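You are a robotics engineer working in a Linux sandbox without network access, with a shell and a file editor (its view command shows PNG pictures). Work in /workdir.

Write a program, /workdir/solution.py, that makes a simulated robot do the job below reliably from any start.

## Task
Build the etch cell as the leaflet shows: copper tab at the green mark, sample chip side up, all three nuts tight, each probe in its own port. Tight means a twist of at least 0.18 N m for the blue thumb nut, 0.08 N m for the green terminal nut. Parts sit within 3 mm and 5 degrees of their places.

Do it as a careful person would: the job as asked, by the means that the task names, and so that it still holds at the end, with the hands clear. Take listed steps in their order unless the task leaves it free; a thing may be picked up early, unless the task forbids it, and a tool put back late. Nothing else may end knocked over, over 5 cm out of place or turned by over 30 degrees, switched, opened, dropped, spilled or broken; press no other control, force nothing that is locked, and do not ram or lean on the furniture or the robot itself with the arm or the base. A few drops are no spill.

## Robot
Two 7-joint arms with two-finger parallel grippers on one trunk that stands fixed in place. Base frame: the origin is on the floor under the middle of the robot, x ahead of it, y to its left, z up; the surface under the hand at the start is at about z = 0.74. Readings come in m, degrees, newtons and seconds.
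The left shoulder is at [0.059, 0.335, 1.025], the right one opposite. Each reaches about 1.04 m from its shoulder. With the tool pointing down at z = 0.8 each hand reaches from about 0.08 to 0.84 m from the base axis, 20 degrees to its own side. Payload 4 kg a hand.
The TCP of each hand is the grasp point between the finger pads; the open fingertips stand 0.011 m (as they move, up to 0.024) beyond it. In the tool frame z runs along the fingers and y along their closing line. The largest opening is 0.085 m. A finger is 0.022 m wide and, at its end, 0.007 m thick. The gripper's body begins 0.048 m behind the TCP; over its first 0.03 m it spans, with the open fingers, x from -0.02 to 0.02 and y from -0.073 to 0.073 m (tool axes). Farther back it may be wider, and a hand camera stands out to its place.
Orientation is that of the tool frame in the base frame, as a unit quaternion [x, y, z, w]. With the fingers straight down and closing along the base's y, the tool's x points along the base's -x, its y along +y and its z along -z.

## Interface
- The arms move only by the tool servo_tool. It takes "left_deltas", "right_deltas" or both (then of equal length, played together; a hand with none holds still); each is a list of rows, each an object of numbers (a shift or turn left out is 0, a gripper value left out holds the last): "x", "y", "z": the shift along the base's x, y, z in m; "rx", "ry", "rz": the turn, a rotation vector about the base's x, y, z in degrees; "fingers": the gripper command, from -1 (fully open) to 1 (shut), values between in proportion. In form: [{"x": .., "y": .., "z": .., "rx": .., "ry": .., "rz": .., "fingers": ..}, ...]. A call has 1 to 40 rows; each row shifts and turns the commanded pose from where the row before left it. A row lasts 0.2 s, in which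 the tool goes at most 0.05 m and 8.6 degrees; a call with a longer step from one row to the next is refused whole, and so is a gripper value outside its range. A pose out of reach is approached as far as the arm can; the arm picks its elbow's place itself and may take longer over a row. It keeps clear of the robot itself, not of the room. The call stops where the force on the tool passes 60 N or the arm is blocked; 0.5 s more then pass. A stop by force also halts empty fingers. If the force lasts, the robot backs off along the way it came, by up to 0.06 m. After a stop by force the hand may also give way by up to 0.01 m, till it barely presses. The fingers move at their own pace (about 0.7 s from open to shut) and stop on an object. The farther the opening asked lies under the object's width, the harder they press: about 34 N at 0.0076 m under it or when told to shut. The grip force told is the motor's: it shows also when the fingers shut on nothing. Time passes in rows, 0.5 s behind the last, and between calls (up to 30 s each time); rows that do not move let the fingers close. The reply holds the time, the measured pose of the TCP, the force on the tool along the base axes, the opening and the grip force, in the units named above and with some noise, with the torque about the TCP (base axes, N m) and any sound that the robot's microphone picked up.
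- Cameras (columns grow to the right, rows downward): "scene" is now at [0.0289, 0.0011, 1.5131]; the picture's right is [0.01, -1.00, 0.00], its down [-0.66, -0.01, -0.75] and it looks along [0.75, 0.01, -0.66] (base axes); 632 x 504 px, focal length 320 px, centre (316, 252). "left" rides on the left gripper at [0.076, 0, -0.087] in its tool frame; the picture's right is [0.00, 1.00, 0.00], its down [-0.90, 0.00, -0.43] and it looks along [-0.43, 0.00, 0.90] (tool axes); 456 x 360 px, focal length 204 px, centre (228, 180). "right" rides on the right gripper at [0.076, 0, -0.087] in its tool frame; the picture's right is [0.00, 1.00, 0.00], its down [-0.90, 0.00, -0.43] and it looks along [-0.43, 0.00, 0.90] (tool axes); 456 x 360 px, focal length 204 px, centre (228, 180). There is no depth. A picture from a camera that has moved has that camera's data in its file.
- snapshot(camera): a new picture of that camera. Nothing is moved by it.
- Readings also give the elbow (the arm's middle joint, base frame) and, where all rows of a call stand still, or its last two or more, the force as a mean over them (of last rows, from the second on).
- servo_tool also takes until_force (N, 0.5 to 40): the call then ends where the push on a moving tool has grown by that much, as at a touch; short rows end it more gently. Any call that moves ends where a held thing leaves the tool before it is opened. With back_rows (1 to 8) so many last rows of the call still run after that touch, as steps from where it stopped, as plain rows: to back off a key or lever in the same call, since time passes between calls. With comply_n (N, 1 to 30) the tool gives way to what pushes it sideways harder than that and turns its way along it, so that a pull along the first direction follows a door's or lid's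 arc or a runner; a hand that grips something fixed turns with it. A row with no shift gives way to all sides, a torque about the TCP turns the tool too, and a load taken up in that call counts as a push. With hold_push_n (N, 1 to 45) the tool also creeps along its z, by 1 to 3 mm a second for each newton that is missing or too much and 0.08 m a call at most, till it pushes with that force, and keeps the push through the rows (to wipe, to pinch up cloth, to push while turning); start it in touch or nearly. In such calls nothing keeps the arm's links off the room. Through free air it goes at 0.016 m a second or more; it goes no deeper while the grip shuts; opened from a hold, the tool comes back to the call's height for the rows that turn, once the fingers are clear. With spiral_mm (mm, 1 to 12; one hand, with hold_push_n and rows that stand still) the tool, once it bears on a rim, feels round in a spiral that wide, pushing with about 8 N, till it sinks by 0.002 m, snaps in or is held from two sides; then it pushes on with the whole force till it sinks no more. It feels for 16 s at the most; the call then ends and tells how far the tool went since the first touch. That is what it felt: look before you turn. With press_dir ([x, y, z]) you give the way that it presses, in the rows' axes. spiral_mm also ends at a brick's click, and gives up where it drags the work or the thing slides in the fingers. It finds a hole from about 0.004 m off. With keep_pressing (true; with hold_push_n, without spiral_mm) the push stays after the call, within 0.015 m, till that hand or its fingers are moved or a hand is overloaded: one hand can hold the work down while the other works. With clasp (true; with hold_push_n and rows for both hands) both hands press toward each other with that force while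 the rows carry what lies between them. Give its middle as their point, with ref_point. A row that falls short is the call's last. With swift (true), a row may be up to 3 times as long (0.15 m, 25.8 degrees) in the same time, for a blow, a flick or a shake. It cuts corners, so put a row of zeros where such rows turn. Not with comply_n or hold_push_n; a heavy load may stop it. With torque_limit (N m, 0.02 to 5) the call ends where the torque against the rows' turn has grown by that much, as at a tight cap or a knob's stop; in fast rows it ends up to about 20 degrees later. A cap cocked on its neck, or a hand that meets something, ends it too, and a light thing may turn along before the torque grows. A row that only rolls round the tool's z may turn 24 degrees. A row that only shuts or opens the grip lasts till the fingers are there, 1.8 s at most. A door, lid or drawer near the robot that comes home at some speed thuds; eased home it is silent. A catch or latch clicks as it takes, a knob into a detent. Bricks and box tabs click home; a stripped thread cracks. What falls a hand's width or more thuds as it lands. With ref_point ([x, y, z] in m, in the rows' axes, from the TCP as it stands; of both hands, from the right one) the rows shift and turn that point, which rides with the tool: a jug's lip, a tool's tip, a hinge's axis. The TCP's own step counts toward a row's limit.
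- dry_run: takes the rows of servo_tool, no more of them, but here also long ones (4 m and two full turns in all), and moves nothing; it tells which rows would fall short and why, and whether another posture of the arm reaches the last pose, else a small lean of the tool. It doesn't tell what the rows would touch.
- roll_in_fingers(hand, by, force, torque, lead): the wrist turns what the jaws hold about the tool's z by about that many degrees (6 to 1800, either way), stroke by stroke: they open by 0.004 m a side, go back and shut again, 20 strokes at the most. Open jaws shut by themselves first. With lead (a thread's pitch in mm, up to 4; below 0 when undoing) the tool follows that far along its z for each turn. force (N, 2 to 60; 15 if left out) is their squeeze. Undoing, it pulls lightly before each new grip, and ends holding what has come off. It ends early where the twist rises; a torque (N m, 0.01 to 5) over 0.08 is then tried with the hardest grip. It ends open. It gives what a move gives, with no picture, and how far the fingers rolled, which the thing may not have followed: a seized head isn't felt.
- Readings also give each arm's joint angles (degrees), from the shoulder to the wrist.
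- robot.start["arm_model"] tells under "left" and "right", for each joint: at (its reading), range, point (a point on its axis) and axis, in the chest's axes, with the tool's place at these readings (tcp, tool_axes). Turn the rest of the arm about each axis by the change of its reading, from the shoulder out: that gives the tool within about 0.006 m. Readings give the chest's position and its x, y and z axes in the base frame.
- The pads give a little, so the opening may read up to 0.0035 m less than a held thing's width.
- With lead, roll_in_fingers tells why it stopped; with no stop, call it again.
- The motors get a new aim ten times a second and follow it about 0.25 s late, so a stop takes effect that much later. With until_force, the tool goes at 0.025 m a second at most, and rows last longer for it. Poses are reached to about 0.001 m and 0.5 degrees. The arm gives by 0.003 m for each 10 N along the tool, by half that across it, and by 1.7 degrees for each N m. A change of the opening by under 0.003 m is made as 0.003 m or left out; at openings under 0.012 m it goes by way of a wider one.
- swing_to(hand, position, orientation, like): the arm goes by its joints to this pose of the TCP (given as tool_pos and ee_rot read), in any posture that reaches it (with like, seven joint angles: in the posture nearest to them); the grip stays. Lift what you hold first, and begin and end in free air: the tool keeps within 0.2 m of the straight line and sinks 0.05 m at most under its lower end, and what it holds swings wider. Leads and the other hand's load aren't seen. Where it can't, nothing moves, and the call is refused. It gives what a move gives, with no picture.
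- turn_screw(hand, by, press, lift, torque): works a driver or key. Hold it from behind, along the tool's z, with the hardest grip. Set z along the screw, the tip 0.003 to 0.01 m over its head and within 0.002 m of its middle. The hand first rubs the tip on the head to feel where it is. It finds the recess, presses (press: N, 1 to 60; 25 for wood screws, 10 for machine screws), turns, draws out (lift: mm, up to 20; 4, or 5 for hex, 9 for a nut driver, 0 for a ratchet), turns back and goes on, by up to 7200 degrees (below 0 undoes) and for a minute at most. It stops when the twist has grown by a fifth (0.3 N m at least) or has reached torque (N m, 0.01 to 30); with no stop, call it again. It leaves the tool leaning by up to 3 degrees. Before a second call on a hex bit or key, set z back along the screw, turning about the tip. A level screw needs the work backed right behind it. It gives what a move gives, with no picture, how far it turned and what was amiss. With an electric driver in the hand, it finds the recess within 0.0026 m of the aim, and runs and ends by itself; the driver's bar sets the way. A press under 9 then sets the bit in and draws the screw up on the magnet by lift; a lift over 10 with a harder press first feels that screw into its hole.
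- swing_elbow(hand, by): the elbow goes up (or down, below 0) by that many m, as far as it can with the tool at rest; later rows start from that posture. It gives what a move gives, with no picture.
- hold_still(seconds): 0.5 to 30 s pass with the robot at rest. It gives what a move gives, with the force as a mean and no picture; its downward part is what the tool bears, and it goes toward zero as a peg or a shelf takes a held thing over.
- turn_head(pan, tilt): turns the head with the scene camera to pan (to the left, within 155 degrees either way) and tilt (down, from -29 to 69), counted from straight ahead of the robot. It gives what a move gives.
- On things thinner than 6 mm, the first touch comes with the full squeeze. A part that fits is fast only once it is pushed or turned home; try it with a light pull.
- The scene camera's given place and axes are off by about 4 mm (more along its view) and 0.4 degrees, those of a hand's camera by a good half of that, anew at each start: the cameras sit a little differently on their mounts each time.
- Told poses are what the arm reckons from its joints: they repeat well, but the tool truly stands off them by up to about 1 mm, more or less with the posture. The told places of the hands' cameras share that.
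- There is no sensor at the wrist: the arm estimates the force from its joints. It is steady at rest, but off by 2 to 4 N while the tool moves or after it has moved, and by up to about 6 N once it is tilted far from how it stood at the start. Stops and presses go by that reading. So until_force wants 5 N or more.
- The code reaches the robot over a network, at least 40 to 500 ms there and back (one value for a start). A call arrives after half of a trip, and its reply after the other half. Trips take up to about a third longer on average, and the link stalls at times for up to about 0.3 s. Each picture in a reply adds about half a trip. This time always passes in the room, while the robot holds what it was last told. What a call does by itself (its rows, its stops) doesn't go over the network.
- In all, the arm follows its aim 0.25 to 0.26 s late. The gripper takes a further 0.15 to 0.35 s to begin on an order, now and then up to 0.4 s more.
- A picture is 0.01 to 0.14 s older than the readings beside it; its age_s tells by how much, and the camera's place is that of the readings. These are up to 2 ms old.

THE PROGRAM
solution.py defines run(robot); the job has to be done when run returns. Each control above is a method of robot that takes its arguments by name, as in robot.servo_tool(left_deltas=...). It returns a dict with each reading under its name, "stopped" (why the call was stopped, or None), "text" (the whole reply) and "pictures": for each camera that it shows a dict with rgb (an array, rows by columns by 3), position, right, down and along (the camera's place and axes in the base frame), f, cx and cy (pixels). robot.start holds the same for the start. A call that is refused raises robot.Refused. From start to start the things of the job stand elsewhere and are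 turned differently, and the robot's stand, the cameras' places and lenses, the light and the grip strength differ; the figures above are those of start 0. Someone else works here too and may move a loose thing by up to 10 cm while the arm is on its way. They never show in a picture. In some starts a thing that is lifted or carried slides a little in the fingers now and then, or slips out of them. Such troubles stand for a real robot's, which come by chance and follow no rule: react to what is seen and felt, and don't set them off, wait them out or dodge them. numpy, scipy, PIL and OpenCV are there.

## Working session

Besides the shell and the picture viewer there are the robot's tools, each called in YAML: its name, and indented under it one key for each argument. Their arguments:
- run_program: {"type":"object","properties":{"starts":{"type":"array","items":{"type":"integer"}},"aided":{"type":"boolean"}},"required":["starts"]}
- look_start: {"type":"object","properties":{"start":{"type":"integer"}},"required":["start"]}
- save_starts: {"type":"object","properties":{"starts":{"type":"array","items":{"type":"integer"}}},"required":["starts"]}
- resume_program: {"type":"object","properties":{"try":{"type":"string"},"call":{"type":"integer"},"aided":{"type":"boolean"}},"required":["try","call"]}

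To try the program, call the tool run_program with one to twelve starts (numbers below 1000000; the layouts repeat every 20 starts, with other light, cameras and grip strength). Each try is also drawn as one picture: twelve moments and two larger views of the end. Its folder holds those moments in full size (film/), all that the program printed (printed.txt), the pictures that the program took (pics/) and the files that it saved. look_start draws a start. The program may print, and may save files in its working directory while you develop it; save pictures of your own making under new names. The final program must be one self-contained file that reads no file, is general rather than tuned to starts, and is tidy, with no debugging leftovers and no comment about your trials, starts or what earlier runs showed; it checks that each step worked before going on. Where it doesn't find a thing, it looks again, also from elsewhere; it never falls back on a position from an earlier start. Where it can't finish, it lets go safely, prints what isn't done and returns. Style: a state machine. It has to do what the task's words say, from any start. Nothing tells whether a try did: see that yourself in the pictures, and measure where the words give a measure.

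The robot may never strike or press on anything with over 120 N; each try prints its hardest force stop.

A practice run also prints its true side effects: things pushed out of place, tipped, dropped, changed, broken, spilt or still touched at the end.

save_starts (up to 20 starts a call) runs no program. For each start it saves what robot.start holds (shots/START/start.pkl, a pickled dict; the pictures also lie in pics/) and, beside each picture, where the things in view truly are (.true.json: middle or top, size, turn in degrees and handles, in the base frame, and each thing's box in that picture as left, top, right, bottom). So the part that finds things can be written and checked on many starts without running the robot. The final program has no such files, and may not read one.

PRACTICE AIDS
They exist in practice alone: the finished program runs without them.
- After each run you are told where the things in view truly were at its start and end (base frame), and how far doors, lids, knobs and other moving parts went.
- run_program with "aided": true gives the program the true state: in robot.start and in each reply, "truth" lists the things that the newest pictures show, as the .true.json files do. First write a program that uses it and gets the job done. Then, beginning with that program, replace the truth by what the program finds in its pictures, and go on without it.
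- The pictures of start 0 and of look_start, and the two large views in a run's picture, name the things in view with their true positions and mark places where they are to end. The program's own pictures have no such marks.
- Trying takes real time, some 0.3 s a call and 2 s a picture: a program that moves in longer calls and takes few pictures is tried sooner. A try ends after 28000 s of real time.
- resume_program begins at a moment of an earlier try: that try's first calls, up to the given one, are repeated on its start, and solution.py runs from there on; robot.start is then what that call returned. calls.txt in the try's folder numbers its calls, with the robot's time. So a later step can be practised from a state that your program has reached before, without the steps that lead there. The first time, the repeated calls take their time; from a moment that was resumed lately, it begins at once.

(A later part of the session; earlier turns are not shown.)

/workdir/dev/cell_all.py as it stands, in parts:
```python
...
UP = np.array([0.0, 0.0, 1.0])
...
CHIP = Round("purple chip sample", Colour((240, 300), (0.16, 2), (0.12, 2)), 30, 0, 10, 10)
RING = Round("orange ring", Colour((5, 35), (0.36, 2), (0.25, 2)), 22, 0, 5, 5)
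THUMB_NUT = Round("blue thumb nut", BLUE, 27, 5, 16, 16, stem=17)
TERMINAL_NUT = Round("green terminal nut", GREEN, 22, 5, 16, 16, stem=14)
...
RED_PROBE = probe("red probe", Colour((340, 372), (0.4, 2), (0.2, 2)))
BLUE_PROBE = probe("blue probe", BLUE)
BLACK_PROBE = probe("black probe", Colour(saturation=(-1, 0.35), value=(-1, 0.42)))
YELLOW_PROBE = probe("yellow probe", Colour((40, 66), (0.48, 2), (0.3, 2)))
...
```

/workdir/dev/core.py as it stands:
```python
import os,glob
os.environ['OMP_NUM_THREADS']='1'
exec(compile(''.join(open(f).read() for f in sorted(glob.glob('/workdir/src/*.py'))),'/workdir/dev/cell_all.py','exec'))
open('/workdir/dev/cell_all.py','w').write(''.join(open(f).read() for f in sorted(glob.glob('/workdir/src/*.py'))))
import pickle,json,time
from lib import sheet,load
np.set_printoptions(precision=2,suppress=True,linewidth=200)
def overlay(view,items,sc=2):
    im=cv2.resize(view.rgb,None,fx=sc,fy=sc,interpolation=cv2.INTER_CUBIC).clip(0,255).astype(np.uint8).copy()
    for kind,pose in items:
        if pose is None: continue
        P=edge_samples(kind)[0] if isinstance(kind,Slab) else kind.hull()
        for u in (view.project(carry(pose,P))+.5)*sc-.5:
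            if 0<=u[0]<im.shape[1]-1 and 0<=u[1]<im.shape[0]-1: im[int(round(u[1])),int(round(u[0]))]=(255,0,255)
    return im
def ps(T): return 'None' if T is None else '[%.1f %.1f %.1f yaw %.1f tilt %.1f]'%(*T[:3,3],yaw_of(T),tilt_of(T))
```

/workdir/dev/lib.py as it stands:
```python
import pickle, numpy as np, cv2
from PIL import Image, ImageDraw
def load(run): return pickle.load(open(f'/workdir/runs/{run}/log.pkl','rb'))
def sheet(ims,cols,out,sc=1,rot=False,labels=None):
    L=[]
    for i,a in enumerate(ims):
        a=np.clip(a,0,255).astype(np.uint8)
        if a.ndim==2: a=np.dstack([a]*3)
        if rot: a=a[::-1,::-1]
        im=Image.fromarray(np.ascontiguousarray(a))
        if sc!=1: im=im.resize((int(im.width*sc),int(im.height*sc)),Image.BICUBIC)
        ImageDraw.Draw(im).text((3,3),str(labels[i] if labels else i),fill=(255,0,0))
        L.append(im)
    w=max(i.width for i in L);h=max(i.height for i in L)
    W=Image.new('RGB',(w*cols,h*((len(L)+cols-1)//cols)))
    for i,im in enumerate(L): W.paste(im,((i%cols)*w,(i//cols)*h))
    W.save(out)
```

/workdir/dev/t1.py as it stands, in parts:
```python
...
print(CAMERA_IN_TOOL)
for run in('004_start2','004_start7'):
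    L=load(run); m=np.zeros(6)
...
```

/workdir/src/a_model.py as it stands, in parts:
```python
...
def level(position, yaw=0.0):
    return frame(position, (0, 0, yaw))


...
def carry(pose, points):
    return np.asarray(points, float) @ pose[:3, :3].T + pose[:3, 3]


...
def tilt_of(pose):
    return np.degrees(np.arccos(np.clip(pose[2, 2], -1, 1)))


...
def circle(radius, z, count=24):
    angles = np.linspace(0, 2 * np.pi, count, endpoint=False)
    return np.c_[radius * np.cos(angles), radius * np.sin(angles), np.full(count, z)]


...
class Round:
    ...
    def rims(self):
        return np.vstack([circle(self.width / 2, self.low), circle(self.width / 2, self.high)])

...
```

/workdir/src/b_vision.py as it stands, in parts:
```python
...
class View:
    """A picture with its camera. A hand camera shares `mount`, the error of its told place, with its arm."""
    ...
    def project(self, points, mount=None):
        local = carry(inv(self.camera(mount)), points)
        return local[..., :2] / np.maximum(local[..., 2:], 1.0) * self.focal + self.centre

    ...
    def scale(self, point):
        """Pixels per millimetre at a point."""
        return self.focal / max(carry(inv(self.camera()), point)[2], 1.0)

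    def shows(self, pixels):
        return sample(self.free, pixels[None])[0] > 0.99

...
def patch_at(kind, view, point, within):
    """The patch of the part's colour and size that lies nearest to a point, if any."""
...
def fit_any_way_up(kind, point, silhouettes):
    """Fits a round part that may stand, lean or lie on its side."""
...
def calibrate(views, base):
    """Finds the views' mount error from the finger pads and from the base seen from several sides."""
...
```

```bash
cd /workdir; cat solution.py; cat dev/mont.py; python3 -c "
import json,pickle
t=json.load(open('shots/0/pics/000_scene.true.json')) if False else None
import glob
print(glob.glob('shots/0/*')+glob.glob('shots/0/pics/*'))
s=pickle.load(open('shots/0/start.pkl','rb'))
print(s.keys())
print(s['arm_model'])
for f in glob.glob('shots/0/pics/*scene.true.json'):
    t=json.load(open(f)); print(json.dumps(t)[:5000])
"
```

```text
import numpy as np, time, os, pickle
from scipy.spatial.transform import Rotation as Rot

DOWN = Rot.from_quat([0,1,0,0])
def Rz(a): return Rot.from_euler('z',a,degrees=True)
def Ry(a): return Rot.from_euler('y',a,degrees=True)
def run(robot):
    F=open('log.txt','w')
    def P(*a): print(*a,file=F,flush=True)
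    st = {'r': robot.start}
    h='left'
    cmd=[None,None]
    def sync():
        r=st['r']; cmd[0]=np.array(r[h+'_tool_pos']); cmd[1]=Rot.from_quat(r[h+'_ee_rot'])
    def rep(tag):
        r=st['r']
        e=(Rot.from_quat(r[h+'_ee_rot'])*cmd[1].inv()).as_rotvec(degrees=True)
        P(tag,'t',r['time_s'],'err',np.round((np.array(r[h+'_tool_pos'])-cmd[0])*1000,1), np.round(e,2), r['stopped'], r[h+'_contact_force'], r[h+'_wrist_torque'][2])
    def move(pos, rot, step=0.04, still=0, tag='move',**kw):
        d = np.array(pos)-cmd[0]; rv = (rot*cmd[1].inv()).as_rotvec(degrees=True)
        n = int(max(np.ceil(np.linalg.norm(d)/step), np.ceil(np.linalg.norm(rv)/8.4), 1))
        rows = [dict(x=d[0]/n,y=d[1]/n,z=d[2]/n,rx=rv[0]/n,ry=rv[1]/n,rz=rv[2]/n) for _ in range(n)]+[{'x':0.0}]*still
        st['r'] = robot.servo_tool(**{h+'_deltas':rows},**kw)
        cmd[0]=np.array(pos,float); cmd[1]=rot
        rep(tag)
    R=Rz(90)*DOWN
    st['r']=robot.swing_to(hand='right',position=[0.45,-0.35,0.98],orientation=list((Rz(-90)*DOWN).as_quat()),like=[-20,40,-60,90,35,70,50]); P(st['r']['text'])
    st['r']=robot.swing_to(hand='left',position=[0.6,0.05,0.92],orientation=list(R.as_quat()),like=[0,45,-45,70,35,75,50]); P(st['r']['text'])
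    sync()
    rng=np.random.default_rng(0)
    C=np.array([0.63,0.02,0.88])
    for k in range(5): move(C+rng.uniform(-.02,.02,3),R)
    for k in range(5): move(C+rng.uniform(-.02,.02,3),R,still=4,tag='still4')
    for k in range(5): move(C+rng.uniform(-.01,.01,3),R,step=.002,tag='slow')
    for k in range(3):
        move(C+[0,0,.02],R)
        for j in range(8): move(C+[0,0,.02-.002*(j+1)],R,tag=' down2')
    for k in range(3):
        move(C+[0,0,.02],R); move(C,R,until_force=8,tag='until')
        for j in range(4):
            e=np.array(st['r'][h+'_tool_pos'])-C
            move(cmd[0]-e,R,tag='  fix'); P('     to goal',np.round((np.array(st['r'][h+'_tool_pos'])-C)*1e3,1))
    P(st['r']['text'])
    move([0.42,0.1,0.88],R); move([0.42,0.1,0.78],R)
    st['r']=robot.servo_tool(left_deltas=[{'fingers':0.3}]); rep('f')
    st['r']=robot.hold_still(seconds=0.5); rep('hold')
    for k in range(2):
        move([0.42,0.1,0.755],R,step=0.002,until_force=5,tag='touch'); P(st['r']['text'])
        st['r']=robot.servo_tool(left_deltas=[{'x':0.0}]*2); rep('zero'); P(st['r']['left_tool_pos'])
        st['r']=robot.servo_tool(left_deltas=[{'z':0.01}]); P('up10',st['r']['left_tool_pos'],st['r']['left_contact_force'])
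        sync()
    move([0.42,0.1,0.85],R)
    for by in (30,200):
        st['r']=robot.roll_in_fingers(hand='left',by=by,force=15,torque=0.2,lead=1.25); P(st['r']['text']); P([k for k in st['r'] if 'left' not in k and 'right' not in k])
    try:
        r=robot.dry_run(left_deltas=[{'x':0.5}]); P(r)
    except Exception as e: P('ERR',e)
import sys
from PIL import Image, ImageDraw
# usage: mont.py out cols scale rot files...
out,cols,sc,rot=sys.argv[1],int(sys.argv[2]),float(sys.argv[3]),int(sys.argv[4])
fs=sys.argv[5:]
ims=[]
for f in fs:
    crop=None
    if '@' in f:
        f,c=f.split('@'); crop=tuple(int(v) for v in c.split(','))
    im=Image.open(f).convert('RGB')
    if crop: im=im.crop(crop)
    if rot: im=im.rotate(rot)
    im=im.resize((int(im.width*sc),int(im.height*sc)),Image.BICUBIC)
    ImageDraw.Draw(im).text((3,3),f.split('/')[-1],fill=(255,0,0))
    ims.append(im)
w=max(i.width for i in ims);h=max(i.height for i in ims)
W=Image.new('RGB',(w*cols,h*((len(ims)+cols-1)//cols)))
for i,im in enumerate(ims): W.paste(im,((i%cols)*w,(i//cols)*h))
W.save(out)
['shots/0/start.pkl', 'shots/0/pics', 'shots/0/pics/000_scene.png', 'shots/0/pics/000_left.json', 'shots/0/pics/000_left.png', 'shots/0/pics/000_scene.json', 'shots/0/pics/000_scene.true.json', 'shots/0/pics/000_right.true.json', 'shots/0/pics/000_right.png', 'shots/0/pics/000_left.true.json', 'shots/0/pics/000_right.json']
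dict_keys(['stopped', 'text', 'time_s', 'left_tool_pos', 'left_ee_rot', 'left_contact_force', 'left_wrist_torque', 'left_opening', 'left_grasp_force', 'left_joint angles', 'left_elbow', 'right_tool_pos', 'right_ee_rot', 'right_contact_force', 'right_wrist_torque', 'right_opening', 'right_grasp_force', 'right_joint angles', 'right_elbow', 'chest position', 'chest axes', 'head pan, tilt', 'pictures', 'arm_model'])
{'left': {'at': [-8.54, 34.92, -49.22, 80.58, 26.47, 76.42, 138.32], 'range': [[-175.0, 175.0], [-126.0, 126.0], [-175.0, 175.0], [2.0, 145.0], [-175.0, 175.0], [-117.0, 117.0], [-175.0, 175.0]], 'point': [[0.06, 0.33, -0.1284], [0.0592, 0.3353, 0.0], [0.1773, 0.3595, 0.1725], [0.2931, 0.3727, 0.3478], [0.4412, 0.2332, 0.3016], [0.518, 0.1646, 0.2768], [0.5178, 0.1645, 0.1093]], 'axis': [[0.0, 0.0, -1.0], [-0.1485, 0.9889, 0.0], [0.566, 0.085, 0.82], [0.517, 0.7381, -0.4334], [0.726, -0.6464, -0.2347], [0.6649, 0.7469, -0.0001], [0.0, -0.0001, -1.0]], 'slides': [False, False, False, False, False, False, False], 'tcp': [0.5178, 0.1645, -0.0327], 'tool_axes': [[-1.0, -0.0001, 0.0], [-0.0001, 1.0, -0.0001], [0.0, -0.0001, -1.0]]}, 'right': {'at': [-33.32, 36.48, -72.08, 92.44, 35.43, 77.39, 136.43], 'range': [[-175.0, 175.0], [-126.0, 126.0], [-175.0, 175.0], [2.0, 145.0], [-175.0, 175.0], [-117.0, 117.0], [-175.0, 175.0]], 'point': [[0.06, -0.33, -0.1284], [0.057, -0.3345, 0.0], [0.1581, -0.4085, 0.1692], [0.2596, -0.4729, 0.3419], [0.4041, -0.3284, 0.3003], [0.4789, -0.2571, 0.2773], [0.479, -0.2568, 0.1098]], 'axis': [[0.0, 0.0, 1.0], [0.5493, 0.8356, 0.0], [-0.4969, 0.3266, -0.804], [-0.4702, 0.6774, 0.5657], [-0.7075, -0.6725, 0.2171], [-0.689, 0.7248, -0.0002], [-0.001, -0.0007, 1.0]], 'slides': [False, False, False, False, False, False, False], 'tcp': [0.4791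, -0.2567, -0.0322], 'tool_axes': [[-1.0, 0.0003, -0.001], [0.0003, 1.0, 0.0007], [0.001, 0.0007, -1.0]]}}
{"time_s": 0.0, "things": [{"name": "etch cell base", "centre": [0.64, -0.029, 0.779], "size": [0.23, 0.15, 0.078], "yaw": -91.0, "tilt": 0, "foot_top_z": [0.74, 0.818], "box": [289, 287, 371, 332]}, {"name": "copper contact plate", "centre": [0.571, 0.235, 0.765], "size": [0.196, 0.084, 0.019], "yaw": -90.0, "tilt": 0, "foot_top_z": [0.756, 0.775], "box": [203, 312, 273, 338]}, {"name": "beige sample plate", "centre": [0.672, 0.235, 0.761], "size": [0.196, 0.048, 0.01], "yaw": -90.0, "tilt": 0, "foot_top_z": [0.756, 0.766], "box": [209, 290, 276, 304]}, {"name": "purple chip sample", "centre": [0.525, 0.155, 0.753], "size": [0.03, 0.03, 0.01], "yaw": -90.0, "tilt": 0, "foot_top_z": [0.748, 0.758], "box": [257, 335, 269, 346]}, {"name": "black seal plate", "centre": [0.75, 0.235, 0.758], "size": [0.196, 0.044, 0.005], "yaw": -90.0, "tilt": 0, "foot_top_z": [0.756, 0.761], "box": [216, 274, 279, 285]}, {"name": "white cell body", "centre": [0.685, -0.295, 0.775], "size": [0.196, 0.052, 0.055], "yaw": -90.0, "tilt": 0, "foot_top_z": [0.748, 0.803], "box": [383, 280, 451, 305]}, {"name": "orange spacer ring", "centre": [0.597, -0.332, 0.75], "size": [0.022, 0.022, 0.005], "yaw": -105.0, "tilt": 0, "foot_top_z": [0.748, 0.753], "box": [431, 318, 440, 325]}, {"name": "orange spacer ring", "centre": [0.6, -0.379, 0.75], "size": [0.022, 0.022, 0.005], "yaw": -90.0, "tilt": 0, "foot_top_z": [0.748, 0.753], "box": [447, 317, 456, 324]}, {"name": "grey cell lid", "centre": [0.595, -0.233, 0.756], "size": [0.1, 0.052, 0.016], "yaw": -90.0, "tilt": 0, "foot_top_z": [0.748, 0.764], "box": [383, 311, 422, 329]}, {"name": "red counter electrode", "centre": [0.762, -0.317, 0.787],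 "size": [0.014, 0.014, 0.075], "yaw": -90.0, "tilt": 0, "foot_top_z": [0.75, 0.825]}, {"name": "blue reference electrode", "centre": [0.762, -0.229, 0.787], "size": [0.014, 0.014, 0.075], "yaw": -90.0, "tilt": 0, "foot_top_z": [0.75, 0.825], "box": [390, 263, 396, 271]}, {"name": "black heat probe", "centre": [0.762, -0.361, 0.787], "size": [0.014, 0.014, 0.075], "yaw": -90.0, "tilt": 0, "foot_top_z": [0.75, 0.825]}, {"name": "yellow gas tube", "centre": [0.762, -0.273, 0.787], "size": [0.014, 0.014, 0.075], "yaw": -90.0, "tilt": 0, "foot_top_z": [0.75, 0.825], "box": [404, 263, 410, 271]}, {"name": "blue thumb nut", "centre": [0.507, -0.273, 0.756], "size": [0.027, 0.027, 0.016], "yaw": 14.0, "tilt": 0, "foot_top_z": [0.748, 0.764], "box": [417, 342, 429, 353]}, {"name": "blue thumb nut", "centre": [0.535, -0.381, 0.756], "size": [0.027, 0.027, 0.016], "yaw": 90.0, "tilt": 0, "foot_top_z": [0.748, 0.764], "box": [455, 333, 466, 344]}, {"name": "green terminal nut", "centre": [0.48, 0.326, 0.75], "size": [0.022, 0.022, 0.016], "yaw": -164.0, "tilt": 25, "foot_top_z": [0.737, 0.763], "box": [190, 351, 200, 360]}]}
```

View /workdir/start0/pics/000_scene.png

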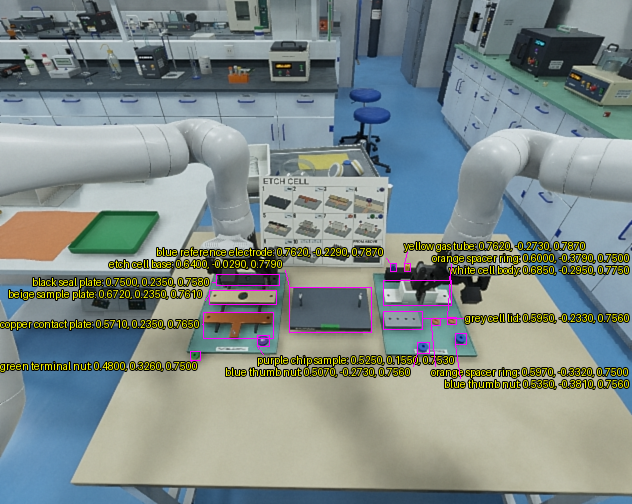

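```bash
cd /workdir; python3 -c "
import json,glob
sh={'etch cell base':'BASE','copper contact plate':'cu','beige sample plate':'bg','purple chip sample':'chip','black seal plate':'seal','white cell body':'body','orange spacer ring':'ring','grey cell lid':'lid','red counter electrode':'red','blue thumb nut':'bn','green terminal nut':'gn'}
for s in range(20):
    seen={}
    for f in sorted(glob.glob(f'shots/{s}/pics/*.true.json')):
        for t in json.load(open(f))['things']:
            if t['name'] in sh: seen[(t['name'],tuple(t['centre']))]=t
    print(s,' '.join('%s(%d,%d,%d%s%s)'%(sh[t['name']],*[round(1000*c) for c in t['centre']],(';%d'%t['yaw'] if sh[t['name']] in('BASE','cu','bg','seal','body','lid') else ''),(' T%d'%t['tilt'] if t['tilt'] else '')) for t in seen.values()))
"; ls runs/003_start0/pics | head -50
```

```text
0 BASE(640,-29,779;-91) cu(571,235,765;-90) bg(672,235,761;-90) chip(525,155,753) seal(750,235,758;-90) body(685,-295,775;-90) ring(597,-332,750) ring(600,-379,750) lid(595,-233,756;-90) red(762,-317,787) bn(507,-273,756) bn(535,-381,756) gn(480,326,750 T25)
1 BASE(667,-28,779;-89) cu(576,301,765;-98 T5) bg(672,235,761;-90) chip(525,155,753) seal(750,235,758;-90) body(685,-295,775;-90) ring(608,-341,750) ring(580,-394,750) lid(595,-233,756;-90) red(762,-317,787) bn(535,-323,756) bn(535,-381,756) gn(466,357,750 T90)
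2 BASE(676,-35,779;-85) cu(564,269,765;-90) bg(665,269,761;-90) chip(518,189,753) seal(743,270,758;-90) body(685,-295,775;-90) ring(509,-259,750) ring(611,-389,750) lid(595,-233,756;-90) red(762,-317,787) bn(535,-323,756) bn(559,-390,756) gn(518,349,756)
3 BASE(654,-38,779;-90) cu(572,272,765;-93) bg(673,266,761;-93) chip(521,195,753) seal(751,261,758;-93) body(685,-295,775;-90) ring(487,-427,742) ring(615,-367,750) lid(595,-233,756;-90) red(762,-317,787) bn(526,-276,756) bn(535,-381,756) gn(531,355,756)
4 BASE(644,17,779;-93) cu(571,285,765;-90) bg(672,285,761;-90) chip(525,205,753) seal(750,285,758;-90) body(685,-245,775;-90) ring(526,-225,750) ring(605,-342,750) lid(595,-183,756;-90) red(762,-267,787) bn(532,-302,756) bn(511,-351,756) gn(687,431,750 T90)
5 BASE(644,-23,779;-95) cu(567,264,765;-87) bg(668,269,761;-87) chip(525,182,753) seal(746,273,758;-87) body(685,-295,775;-90) ring(574,-312,750) ring(600,-397,750) lid(595,-233,756;-90) red(762,-317,787) bn(480,-363,750 T20) bn(535,-381,756) gn(517,342,756)
6 BASE(668,-92,779;-90) cu(553,298,761;98 T5) bg(672,185,761;-90) chip(525,105,753) seal(750,185,758;-90) body(685,-345,775;-90) ring(600,-373,750) ring(600,-429,750) lid(595,-283,756;-90) red(762,-367,787) bn(515,-336,756) bn(613,-528,748 T180) gn(813,155,750 T90)
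7 BASE(658,25,779;-96) cu(572,303,765;-88) bg(673,306,761;-88) chip(528,221,753) seal(751,308,758;-88) body(685,-245,775;-90) ring(472,-293,742) ring(600,-329,750) lid(595,-183,756;-90) red(762,-267,787) bn(529,-285,756) bn(535,-331,756) gn(523,381,756)
8 BASE(639,-25,779;-94) cu(571,235,765;-90) bg(672,235,761;-90) chip(525,155,753) seal(750,235,758;-90) body(685,-295,775;-90) ring(600,-326,750) lid(595,-233,756;-90) red(762,-317,787) bn(528,-369,756) bn(576,-398,756) gn(480,306,750 T26)
9 BASE(650,-71,779;-89) cu(523,217,760;0 T1) bg(667,233,761;-86) chip(525,144,753) seal(745,238,758;-86) body(685,-345,775;-90) ring(708,-478,742) ring(599,-382,750) lid(595,-283,756;-90) red(762,-367,787) bn(535,-373,756) bn(535,-431,756) gn(515,303,756)
10 BASE(687,-33,779;-85) cu(483,213,760;0 T6) bg(672,235,761;-90) chip(525,155,753) seal(750,235,758;-90) body(685,-295,775;-90) ring(760,-394,750) ring(534,-240,750) lid(595,-233,756;-90) red(762,-317,787) bn(594,-329,756) bn(507,-371,756) gn(493,384,750 T90)
11 BASE(642,-25,779;-91) cu(564,257,765;-86) bg(664,264,761;-86) chip(523,174,753) seal(742,269,758;-86) body(685,-295,775;-90) ring(528,-251,750) ring(600,-379,750) lid(595,-233,756;-90) red(762,-317,787) bn(479,-266,750 T19) bn(508,-383,756) gn(496,258,756)
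12 BASE(660,-34,779;-86) cu(571,235,765;-90) bg(672,235,761;-90) chip(525,155,753) seal(750,235,758;-90) body(685,-295,775;-90) ring(670,-428,742) ring(541,-248,750) lid(595,-233,756;-90) red(762,-317,787) bn(506,-335,756) bn(484,-423,750 T22) gn(464,339,750 T90)
13 BASE(630,-76,779;-94) cu(571,185,765;-90) bg(672,185,761;-90) chip(525,105,753) seal(750,185,758;-90) body(685,-345,775;-90) ring(578,-402,750) ring(617,-441,750) lid(595,-283,756;-90) red(762,-367,787) bn(535,-373,756) bn(535,-431,756) gn(688,330,750 T90)
14 BASE(636,-68,779;-91) cu(568,216,765;-94) bg(668,209,761;-94) chip(516,140,753) seal(746,203,758;-94) body(685,-345,775;-90) ring(532,-287,750) ring(618,-402,750) lid(595,-283,756;-90) red(762,-367,787) bn(479,-311,750 T19) bn(557,-434,756) gn(528,299,756)
15 BASE(634,-33,779;-90) cu(547,261,765;-94) bg(648,255,761;-94) chip(497,184,753) seal(726,250,758;-94) body(685,-295,775;-90) ring(627,-333,750) ring(600,-379,750) lid(595,-233,756;-90) red(762,-317,787) bn(511,-312,756) bn(535,-381,756) gn(507,344,756)
16 BASE(648,-33,779;-89) cu(577,251,765;-90) bg(678,251,761;-90) chip(532,170,753) seal(756,252,758;-90) body(685,-295,775;-90) ring(513,-260,750) ring(563,-370,750) lid(595,-233,756;-90) red(762,-317,787) bn(515,-339,756) bn(587,-457,748) gn(485,360,748)
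17 BASE(659,72,779;-85) cu(571,349,765;-91) bg(672,346,761;-91) chip(523,270,753) seal(750,344,758;-91) body(685,-195,775;-90) ring(627,-218,750) lid(595,-133,756;-90) red(762,-217,787) bn(517,-194,756) bn(535,-281,756) gn(527,430,756)
18 BASE(646,68,779;-93) cu(571,335,765;-90) bg(672,335,761;-90) chip(525,255,753) seal(750,335,758;-90) body(685,-195,775;-90) ring(607,-233,750) ring(521,-169,750) lid(595,-133,756;-90) red(762,-217,787) bn(536,-287,756) bn(464,-315,752 T90) gn(466,399,750 T90)
19 BASE(634,-37,779;-94) cu(571,235,765;-90) bg(672,235,761;-90) chip(525,155,753) seal(750,235,758;-90) body(685,-295,775;-90) ring(577,-326,750) ring(536,-260,750) lid(595,-233,756;-90) red(762,-317,787) bn(535,-323,756) bn(519,-379,756) gn(480,265,748)
000_left.json
000_left.png
000_right.json
000_right.png
000_scene.json
000_scene.png
003_left.json
003_left.png
006_left.json
006_left.png
008_left.json
008_left.png
010_left.json
010_left.png
013_left.json
013_left.png
015_left.json
015_left.png
017_left.json
017_left.png
020_left.json
020_left.png
022_left.json
022_left.png
024_left.json
024_left.png
027_left.json
027_left.png
029_left.json
029_left.png
031_left.json
031_left.png
034_left.json
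034_left.png
036_left.json
036_left.png
039_left.json
039_left.png
043_right.json
043_right.png
045_right.json
045_right.png
047_right.json
047_right.png
050_right.json
050_right.png
052_scene.json
052_scene.png
```

```bash
cd /workdir; tail -c 3500 runs/005_start6/log.txt; ls runs/005_start6 runs/004_start2; head -20 runs/005_start6/calls.txt | cut -c1-200
```

```text
 -0.24, 0.3]
left_opening: 0.0303
left_grasp_force: 0.5
left_joint angles: [10.2, 45.8, -33.3, 109.3, 40.6, 37.2, 20.7]
left_elbow: [0.356, 0.283, 1.32]
right_tool_pos: [0.4501, -0.3502, 0.9803]
right_ee_rot: [0.708, 0.706, 0.0, 0.001]
right_contact_force: [-0.8, 1.0, 0.6]
right_wrist_torque: [-0.38, -0.11, 0.15]
right_opening: 0.0853
right_grasp_force: 0.0
right_joint angles: [-42.2, 23.7, -54.3, 100.3, 21.0, 66.7, 71.5]
right_elbow: [0.177, -0.446, 1.4121]
left joints allow a turn about the tool's z of: [180.0, -290.0]
chest position: [-0.0, -0.0001, 1.0249]
chest axes: [[1.0, 0.0, 0.0], [0.0, 1.0, 0.0], [0.0, 0.0, 1.0]]
head pan, tilt: [-3.3, 50.3]
stopped in row 8 (left hand): the force on the tool changed by as much as was asked; the commanded pose now lies on the row's line, as far along as the tool got
zero t 96.0 err [0.1 0.  8.3] [-0.08 -0.08  0.16] None [-0.4, 0.1, -1.1] 0.3
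[0.4201, 0.1, 0.7633]
up10 [0.4197, 0.1003, 0.7729] [-0.4, 0.6, -1.2]
move t 98.0 err [0.6 0.3 0.7] [ 0.32 -0.    0.08] None [-0.3, 0.2, -0.8] -0.08
time_s: 100.7
left_tool_pos: [0.4204, 0.1004, 0.8504]
left_ee_rot: [0.708, -0.707, -0.003, -0.001]
left_contact_force: [-0.2, 0.1, -0.9]
left_mean force: [-0.21, 0.16, -0.88]
left_wrist_torque: [-0.05, -0.1, -0.08]
left_opening: 0.0
left_grasp_force: 23.4
left_joint angles: [5.2, 37.4, -41.1, 105.2, 31.8, 49.7, 28.0]
left_elbow: [0.3119, 0.314, 1.362]
right_tool_pos: [0.4501, -0.3502, 0.9802]
right_ee_rot: [0.708, 0.706, 0.0, 0.001]
right_contact_force: [-1.3, 0.1, 0.5]
right_mean force: [-1.15, 0.27, 0.51]
right_wrist_torque: [-0.26, -0.18, 0.22]
right_opening: 0.0853
right_grasp_force: 0.0
right_joint angles: [-42.2, 23.7, -54.3, 100.3, 21.0, 66.7, 71.5]
right_elbow: [0.177, -0.446, 1.4121]
chest position: [-0.0, -0.0001, 1.0249]
chest axes: [[1.0, 0.0, 0.0], [0.0, 1.0, 0.0], [0.0, 0.0, 1.0]]
head pan, tilt: [-3.3, 50.3]
fingers rolled: 0.0
strokes: 0
stopped: the jaws are shut, and hold nothing
['stopped', 'text', 'time_s', 'chest position', 'chest axes', 'head pan, tilt', 'fingers rolled', 'strokes', 'pictures']
time_s: 102.9
left_tool_pos: [0.4204, 0.1004, 0.8504]
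left_ee_rot: [0.708, -0.707, -0.003, -0.001]
left_contact_force: [-0.2, 0.1, -0.9]
left_mean force: [-0.19, 0.15, -0.87]
left_wrist_torque: [-0.05, -0.11, -0.08]
left_opening: 0.0
left_grasp_force: 23.9
left_joint angles: [5.2, 37.4, -41.1, 105.2, 31.8, 49.7, 28.0]
left_elbow: [0.3119, 0.314, 1.362]
right_tool_pos: [0.4501, -0.3502, 0.9803]
right_ee_rot: [0.708, 0.706, 0.0, 0.001]
right_contact_force: [-1.1, 0.2, 0.5]
right_mean force: [-1.16, 0.26, 0.52]
right_wrist_torque: [-0.28, -0.16, 0.21]
right_opening: 0.0853
right_grasp_force: 0.0
right_joint angles: [-42.2, 23.7, -54.3, 100.3, 21.0, 66.7, 71.5]
right_elbow: [0.177, -0.446, 1.4121]
chest position: [-0.0, -0.0001, 1.0249]
chest axes: [[1.0, 0.0, 0.0], [0.0, 1.0, 0.0], [0.0, 0.0, 1.0]]
head pan, tilt: [-3.3, 50.3]
fingers rolled: 0.0
strokes: 0
stopped: the jaws are shut, and hold nothing
['stopped', 'text', 'time_s', 'chest position', 'chest axes', 'head pan, tilt', 'fingers rolled', 'strokes', 'pictures']
{'stopped': None, 'text': 'left hand would fall short: row 1 (row 1: joint 4 at its end (1 is at the shoulder); short by 0.175 m and 0.0 degrees; no clear posture reaches the last pose from here)', 'left hand would fall short': 'row 1 (row 1: joint 4 at its end (1 is at the shoulder); short by 0.175 m and 0.0 degrees; no clear posture reaches the last pose from here)', 'pictures': {}}
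runs/004_start2:
calls.txt
film
film.png
log.pkl
pics
printed.txt
solution.py

runs/005_start6:
calls.txt
film
film.png
log.txt
pics
printed.txt
solution.py
1 11.9 s swing_to
2 17.6 s swing_to
3 18.7 s servo_tool
4 19.7 s servo_tool
5 20.6 s servo_tool
6 21.6 s servo_tool
7 22.7 s servo_tool
8 24.5 s servo_tool
9 26.2 s servo_tool
10 27.8 s servo_tool
11 29.4 s servo_tool
12 31.1 s servo_tool
13 34.1 s servo_tool
14 35.4 s servo_tool
15 37.6 s servo_tool
16 39.8 s servo_tool
17 41.3 s servo_tool
18 42.1 s servo_tool
19 43.0 s servo_tool
20 43.8 s servo_tool
```

```bash
cd /workdir/dev; cat > t2.py <<'E'
from core import *
L=load('004_start2')
sheet([L[i]['pic']['rgb'] for i in (0,4,14,18,28,33,38,40,42)],3,'/workdir/pics/a.png',1,True,[0,4,14,18,28,33,38,40,42])
E
python3 t2.py
```

```text
(no output)
```

View /workdir/pics/a.png

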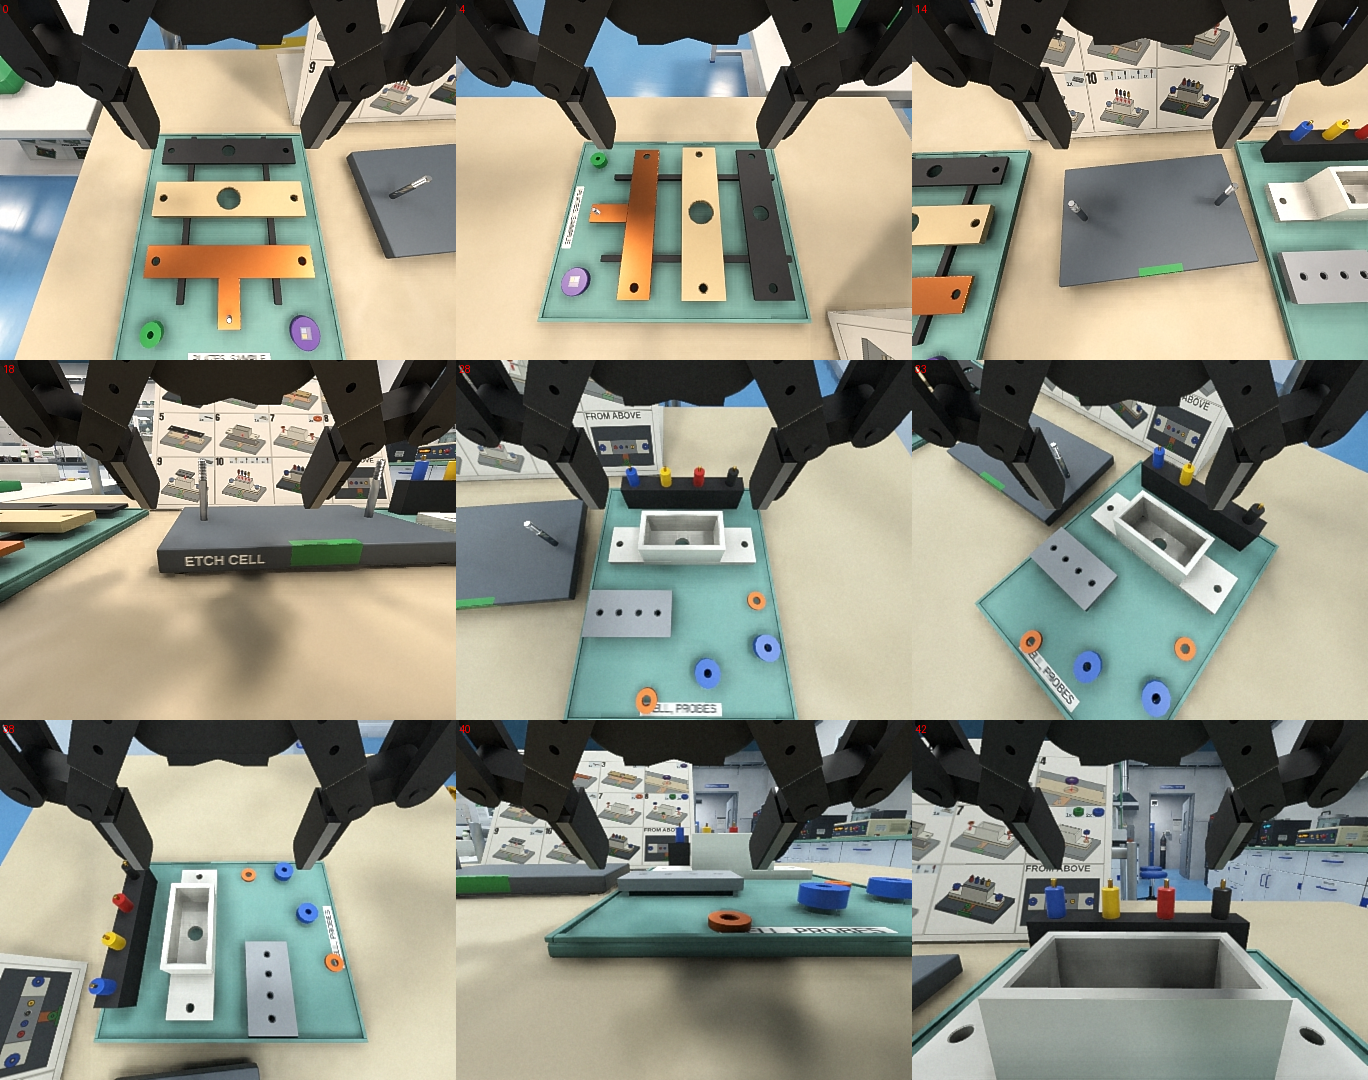

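```bash
cd /workdir/dev; cat > t3.py <<'E'
from core import *
KN={'purple chip sample':CHIP,'orange spacer ring':RING,'blue thumb nut':THUMB_NUT,'green terminal nut':TERMINAL_NUT,'red counter electrode':RED_PROBE,'blue reference electrode':BLUE_PROBE,'black heat probe':BLACK_PROBE,'yellow gas tube':YELLOW_PROBE}
for run in('004_start2','004_start7'):
    L=load(run); m=np.zeros(6); m2=np.zeros(6)
    vs=[View(l['pic'],m if i<28 else m2,85) for i,l in enumerate(L[:43])]
    T={}
    for l in L:
        for t in l['truth']: T[t['name'],tuple(t['centre'])]=t
    t=[t for t in T.values() if t['name']=='etch cell base'][0]
    B=level((t['centre'][0]*1e3,t['centre'][1]*1e3,740),t['yaw'])
    f=calibrate([vs[i] for i in (14,15,16,17)],B); f2=calibrate([vs[i] for i in (28,33,38,29,30,31,32)],B); print(m,m2,ps(f.pose),ps(f2.pose))
    for t in T.values():
        if t['name'] not in KN: continue
        k=KN[t['name']]; c=np.array(t['centre'])*1e3; p=c+(k.middle-k.height/2)*UP
        for idx in (((0,4),(1,6),(2,3,8)) if c[1]>0 else ((28,33),(28,38),(30,35,37))):
            t0=time.time()
            S=[s for s in (patch_at(k,vs[i],p,20) for i in idx) if s]
            if not S: print(k.name,idx,'none'); continue
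            F=fit_any_way_up(k,p+(3,-2,2),S)
            print(k.name[:12],idx,len(S),[len(s.ways) for s in S],'err',carry(F.pose,(0,0,k.height/2))-c,'tilt %.1f q %.2f %.2fs'%(tilt_of(F.pose),F.quality,time.time()-t0))
E
python3 t3.py
```

```text
[ 0.74  0.58 -1.01 -0.02  0.26  0.04] [-3.11  1.12 -1.26  0.1   0.02 -0.14] [675.9 -35.5 739.7 yaw -85.0 tilt 0.0] [678.6 -32.8 738.8 yaw -84.7 tilt 0.0]
purple chip  (0, 4) 2 [24, 24] err [-2.18 -0.54 -3.21] tilt 64.4 q 0.63 0.12s
purple chip  (1, 6) 2 [9, 24] err [ -5.28  -5.99 -18.5 ] tilt 34.2 q 0.74 0.08s
purple chip  (2, 3, 8) 2 [12, 24] err [-2.77 -1.76 -5.41] tilt 56.2 q 0.77 0.10s
orange ring (28, 33) 2 [24, 24] err [1.27 1.19 1.47] tilt 18.1 q 0.90 0.09s
orange ring (28, 38) 2 [24, 24] err [0.97 1.03 0.97] tilt 19.7 q 0.87 0.08s
orange ring (30, 35, 37) 3 [24, 9, 16] err [0.82 1.6  0.97] tilt 16.3 q 0.81 0.12s
orange ring (28, 33) 2 [24, 24] err [1.72 0.47 2.68] tilt 18.4 q 0.95 0.08s
orange ring (28, 38) 2 [24, 24] err [1.48 0.36 2.84] tilt 16.1 q 0.88 0.08s
orange ring (30, 35, 37) 3 [24, 24, 20] err [1.47 0.75 2.38] tilt 17.1 q 0.82 0.12s
red probe (28, 33) 1 [24] err [25.93 -1.82  9.9 ] tilt 80.4 q 0.97 0.07s
red probe (28, 38) 2 [24, 24] err [ 3.97 -0.19 -0.16] tilt 6.4 q 0.93 0.08s
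red probe (30, 35, 37) 3 [24, 24, 24] err [3.7  0.85 1.21] tilt 9.0 q 0.69 0.12s
blue probe (28, 33) 2 [24, 24] err [4.28 2.34 0.93] tilt 10.0 q 0.89 0.09s
blue probe (28, 38) 2 [24, 24] err [ 3.25  1.13 -0.4 ] tilt 3.7 q 0.91 0.09s
blue probe (30, 35, 37) 3 [24, 24, 24] err [3.79 1.87 0.58] tilt 6.3 q 0.91 0.12s
black probe (28, 33) none
black probe (28, 38) none
black probe (30, 35, 37) none
yellow probe (28, 33) 2 [24, 24] err [3.96 1.42 0.9 ] tilt 9.6 q 0.89 0.08s
yellow probe (28, 38) 2 [24, 24] err [ 2.93  0.72 -0.4 ] tilt 3.0 q 0.89 0.08s
yellow probe (30, 35, 37) 2 [24, 24] err [3.5  1.61 1.34] tilt 8.3 q 0.83 0.10s
blue thumb n (28, 33) 2 [24, 24] err [ 0.16  0.68 -0.25] tilt 10.5 q 0.87 0.09s
blue thumb n (28, 38) 2 [24, 24] err [-0.28 -0.87 -3.94] tilt 12.0 q 0.97 0.09s
blue thumb n (30, 35, 37) 3 [24, 24, 24] err [ 0.39  0.5  -1.58] tilt 8.0 q 0.83 0.12s
blue thumb n (28, 33) 2 [24, 19] err [ 1.01 -0.94 -2.76] tilt 7.9 q 0.76 0.09s
blue thumb n (28, 38) 2 [24, 24] err [ 1.22  0.08 -0.23] tilt 4.9 q 0.82 0.09s
blue thumb n (30, 35, 37) 3 [24, 24, 24] err [ 0.9  -0.32 -1.51] tilt 8.5 q 0.81 0.12s
green termin (0, 4) 2 [24, 20] err [-1.26  1.   -1.28] tilt 4.6 q 0.97 0.09s
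green termin (1, 6) 2 [9, 24] err [-0.98  0.8  -0.01] tilt 7.4 q 0.92 0.08s
green termin (2, 3, 8) 3 [24, 24, 10] err [-0.91  0.63 -0.19] tilt 2.6 q 0.93 0.12s
[ 0.02  0.3  -0.71 -0.14 -0.21  0.04] [-0.23  0.03  0.06  0.02 -0.2   0.44] [657.7 25.4 740.8 yaw -96.0 tilt 0.0] [657.2 26.2 739.7 yaw -96.1 tilt 0.0]
purple chip  (0, 4) 2 [24, 24] err [-1.95 -0.43 -2.8 ] tilt 64.6 q 0.62 0.08s
purple chip  (1, 6) 2 [11, 24] err [ -4.57  -5.44 -15.02] tilt 22.0 q 0.74 0.08s
purple chip  (2, 3, 8) 2 [11, 24] err [-2.93 -1.57 -3.31] tilt 26.1 q 0.72 0.10s
orange ring (28, 33) none
orange ring (28, 38) 1 [24] err [-5.12 -2.91 -7.05] tilt 75.2 q 0.97 0.06s
orange ring (30, 35, 37) 2 [7, 23] err [-0.74 -0.34  0.52] tilt 3.0 q 0.94 0.10s
orange ring (28, 33) 2 [24, 24] err [-0.81 -0.44  1.05] tilt 21.0 q 0.93 0.08s
orange ring (28, 38) 2 [24, 24] err [-0.86 -0.42  2.19] tilt 16.7 q 0.88 0.08s
orange ring (30, 35, 37) 3 [24, 24, 24] err [-0.88 -0.41  0.05] tilt 3.3 q 0.88 0.11s
red probe (28, 33) 1 [24] err [23.12 -2.86  9.66] tilt 79.0 q 0.98 0.06s
red probe (28, 38) 2 [24, 24] err [ 1.21 -0.7  -0.24] tilt 6.1 q 0.90 0.08s
red probe (30, 35, 37) 3 [14, 24, 23] err [ 1.53 -0.25  0.3 ] tilt 7.9 q 0.88 0.11s
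blue probe (28, 33) 2 [24, 16] err [0.49 0.79 2.  ] tilt 9.0 q 0.94 0.08s
blue probe (28, 38) 2 [24, 24] err [ 0.53  0.32 -0.43] tilt 3.4 q 0.92 0.08s
blue probe (30, 35, 37) 3 [24, 24, 24] err [ 1.42  0.87 -0.08] tilt 5.8 q 0.90 0.12s
black probe (28, 33) none
black probe (28, 38) none
black probe (30, 35, 37) none
yellow probe (28, 33) 2 [24, 24] err [0.7  0.52 1.04] tilt 6.7 q 0.84 0.08s
yellow probe (28, 38) 2 [24, 24] err [-0.03 -0.09  0.83] tilt 4.4 q 0.87 0.08s
yellow probe (30, 35, 37) 2 [24, 24] err [0.78 0.32 0.62] tilt 6.1 q 0.82 0.10s
blue thumb n (28, 33) 2 [24, 24] err [-1.36 -0.2  -0.53] tilt 4.4 q 0.82 0.08s
blue thumb n (28, 38) 2 [24, 24] err [-3.03 -1.82 -4.34] tilt 13.5 q 0.94 0.09s
blue thumb n (30, 35, 37) 3 [24, 18, 24] err [-1.45 -0.29 -1.02] tilt 4.4 q 0.81 0.12s
blue thumb n (28, 33) 1 [24] err [-1.54 -1.61 -4.25] tilt 2.6 q 0.81 0.07s
blue thumb n (28, 38) 2 [24, 17] err [-1.02 -0.16  0.12] tilt 5.3 q 0.86 0.08s
blue thumb n (30, 35, 37) 3 [15, 24, 24] err [-1.51 -0.91 -1.45] tilt 4.7 q 0.83 0.12s
green termin (0, 4) 2 [24, 24] err [-0.49  0.83  0.35] tilt 2.2 q 0.95 0.08s
green termin (1, 6) 2 [7, 24] err [-1.33  1.65 -2.14] tilt 2.1 q 0.94 0.08s
green termin (2, 3, 8) 3 [24, 24, 9] err [-0.29  0.72  0.83] tilt 1.0 q 0.91 0.11s
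```

```bash
cd /workdir/dev; cat > t4.py <<'E'
from core import *
KN={'purple chip sample':CHIP,'orange spacer ring':RING,'blue thumb nut':THUMB_NUT,'green terminal nut':TERMINAL_NUT,'red counter electrode':RED_PROBE,'black heat probe':BLACK_PROBE}
ims=[]
for run in('004_start2','004_start7'):
    L=load(run)
    vs=[View(l['pic'],None,85) for i,l in enumerate(L[:43])]
    T={}
    for l in L:
        for t in l['truth']: T[t['name']]=t
    for t in T.values():
        if t['name'] not in KN: continue
        k=KN[t['name']]; c=np.array(t['centre'])*1e3; p=c+(k.middle-k.height/2)*UP
        for i in ((0,4,3,9) if c[1]>0 else (28,38,35,40 if k.height<20 else 42)):
            u=vs[i].project(p); r=int(vs[i].scale(p)*24)
            a=cv2.getRectSubPix(np.ascontiguousarray(L[i]['pic']['rgb']),(2*r,2*r),(float(u[0]),float(u[1])))
            ims.append(cv2.resize(a,(160,160),interpolation=cv2.INTER_CUBIC))
sheet(ims,8,'/workdir/pics/a.png',1,True)
E
python3 t4.py
```

```text
(no output)
```

View /workdir/pics/a.png

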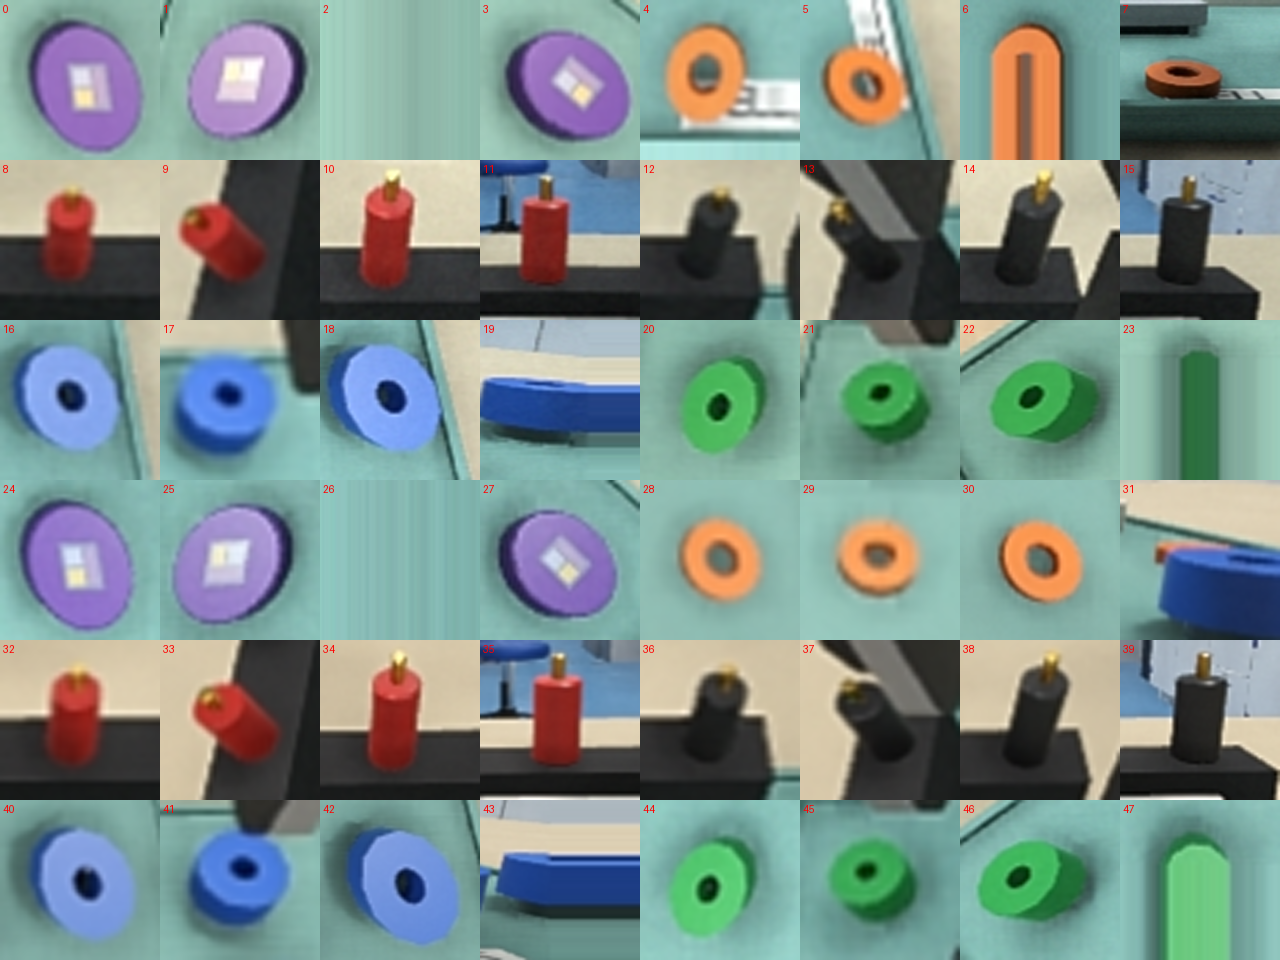

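```bash
cd /workdir/dev; cat > t5.py <<'E'
from core import *
KN={'purple chip sample':CHIP,'orange spacer ring':RING,'blue thumb nut':THUMB_NUT,'green terminal nut':TERMINAL_NUT,'red counter electrode':RED_PROBE}
ims=[]
run='004_start7'
L=load(run); m=np.zeros(6); m2=np.zeros(6)
vs=[View(l['pic'],m if i<28 else m2,85) for i,l in enumerate(L[:43])]
T={}
for l in L:
    for t in l['truth']: T[t['name']]=t
t=T['etch cell base']; B=level((t['centre'][0]*1e3,t['centre'][1]*1e3,740),t['yaw'])
f=calibrate([vs[i] for i in (14,15,16,17)],B); f2=calibrate([vs[i] for i in (28,33,38,29,30,31,32)],B)
for t in T.values():
    if t['name'] not in KN: continue
    k=KN[t['name']]; c=np.array(t['centre'])*1e3; P=level(c-k.height/2*UP); p=carry(P,(0,0,k.middle))
    idx=[i for i in (range(0,20) if c[1]>0 else range(28,43)) if vs[i].shows(vs[i].project(carry(P,k.rims()))).all()]
    idx.sort(key=lambda i:-vs[i].scale(p)*norm((vs[i].eye-p)[:2])/norm(vs[i].eye-p))
    for i in (idx*5)[:5]:
        u=np.round(vs[i].project(p)); r=int(vs[i].scale(p)*22)
        a=cv2.getRectSubPix(np.ascontiguousarray(L[i]['pic']['rgb']),(2*r+1,2*r+1),(float(u[0]),float(u[1])))
        a=cv2.resize(a,(240,240),interpolation=cv2.INTER_NEAREST); s=240/(2*r+1)
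        for q in vs[i].project(carry(P,k.rims())):
            cv2.circle(a,tuple(np.int32((q-u+r+.5)*s)),1,(255,255,0),-1)
        ims.append(a)
sheet(ims,5,'/workdir/pics/a.png',1,True)
E
python3 t5.py
```

```text
(no output)
```

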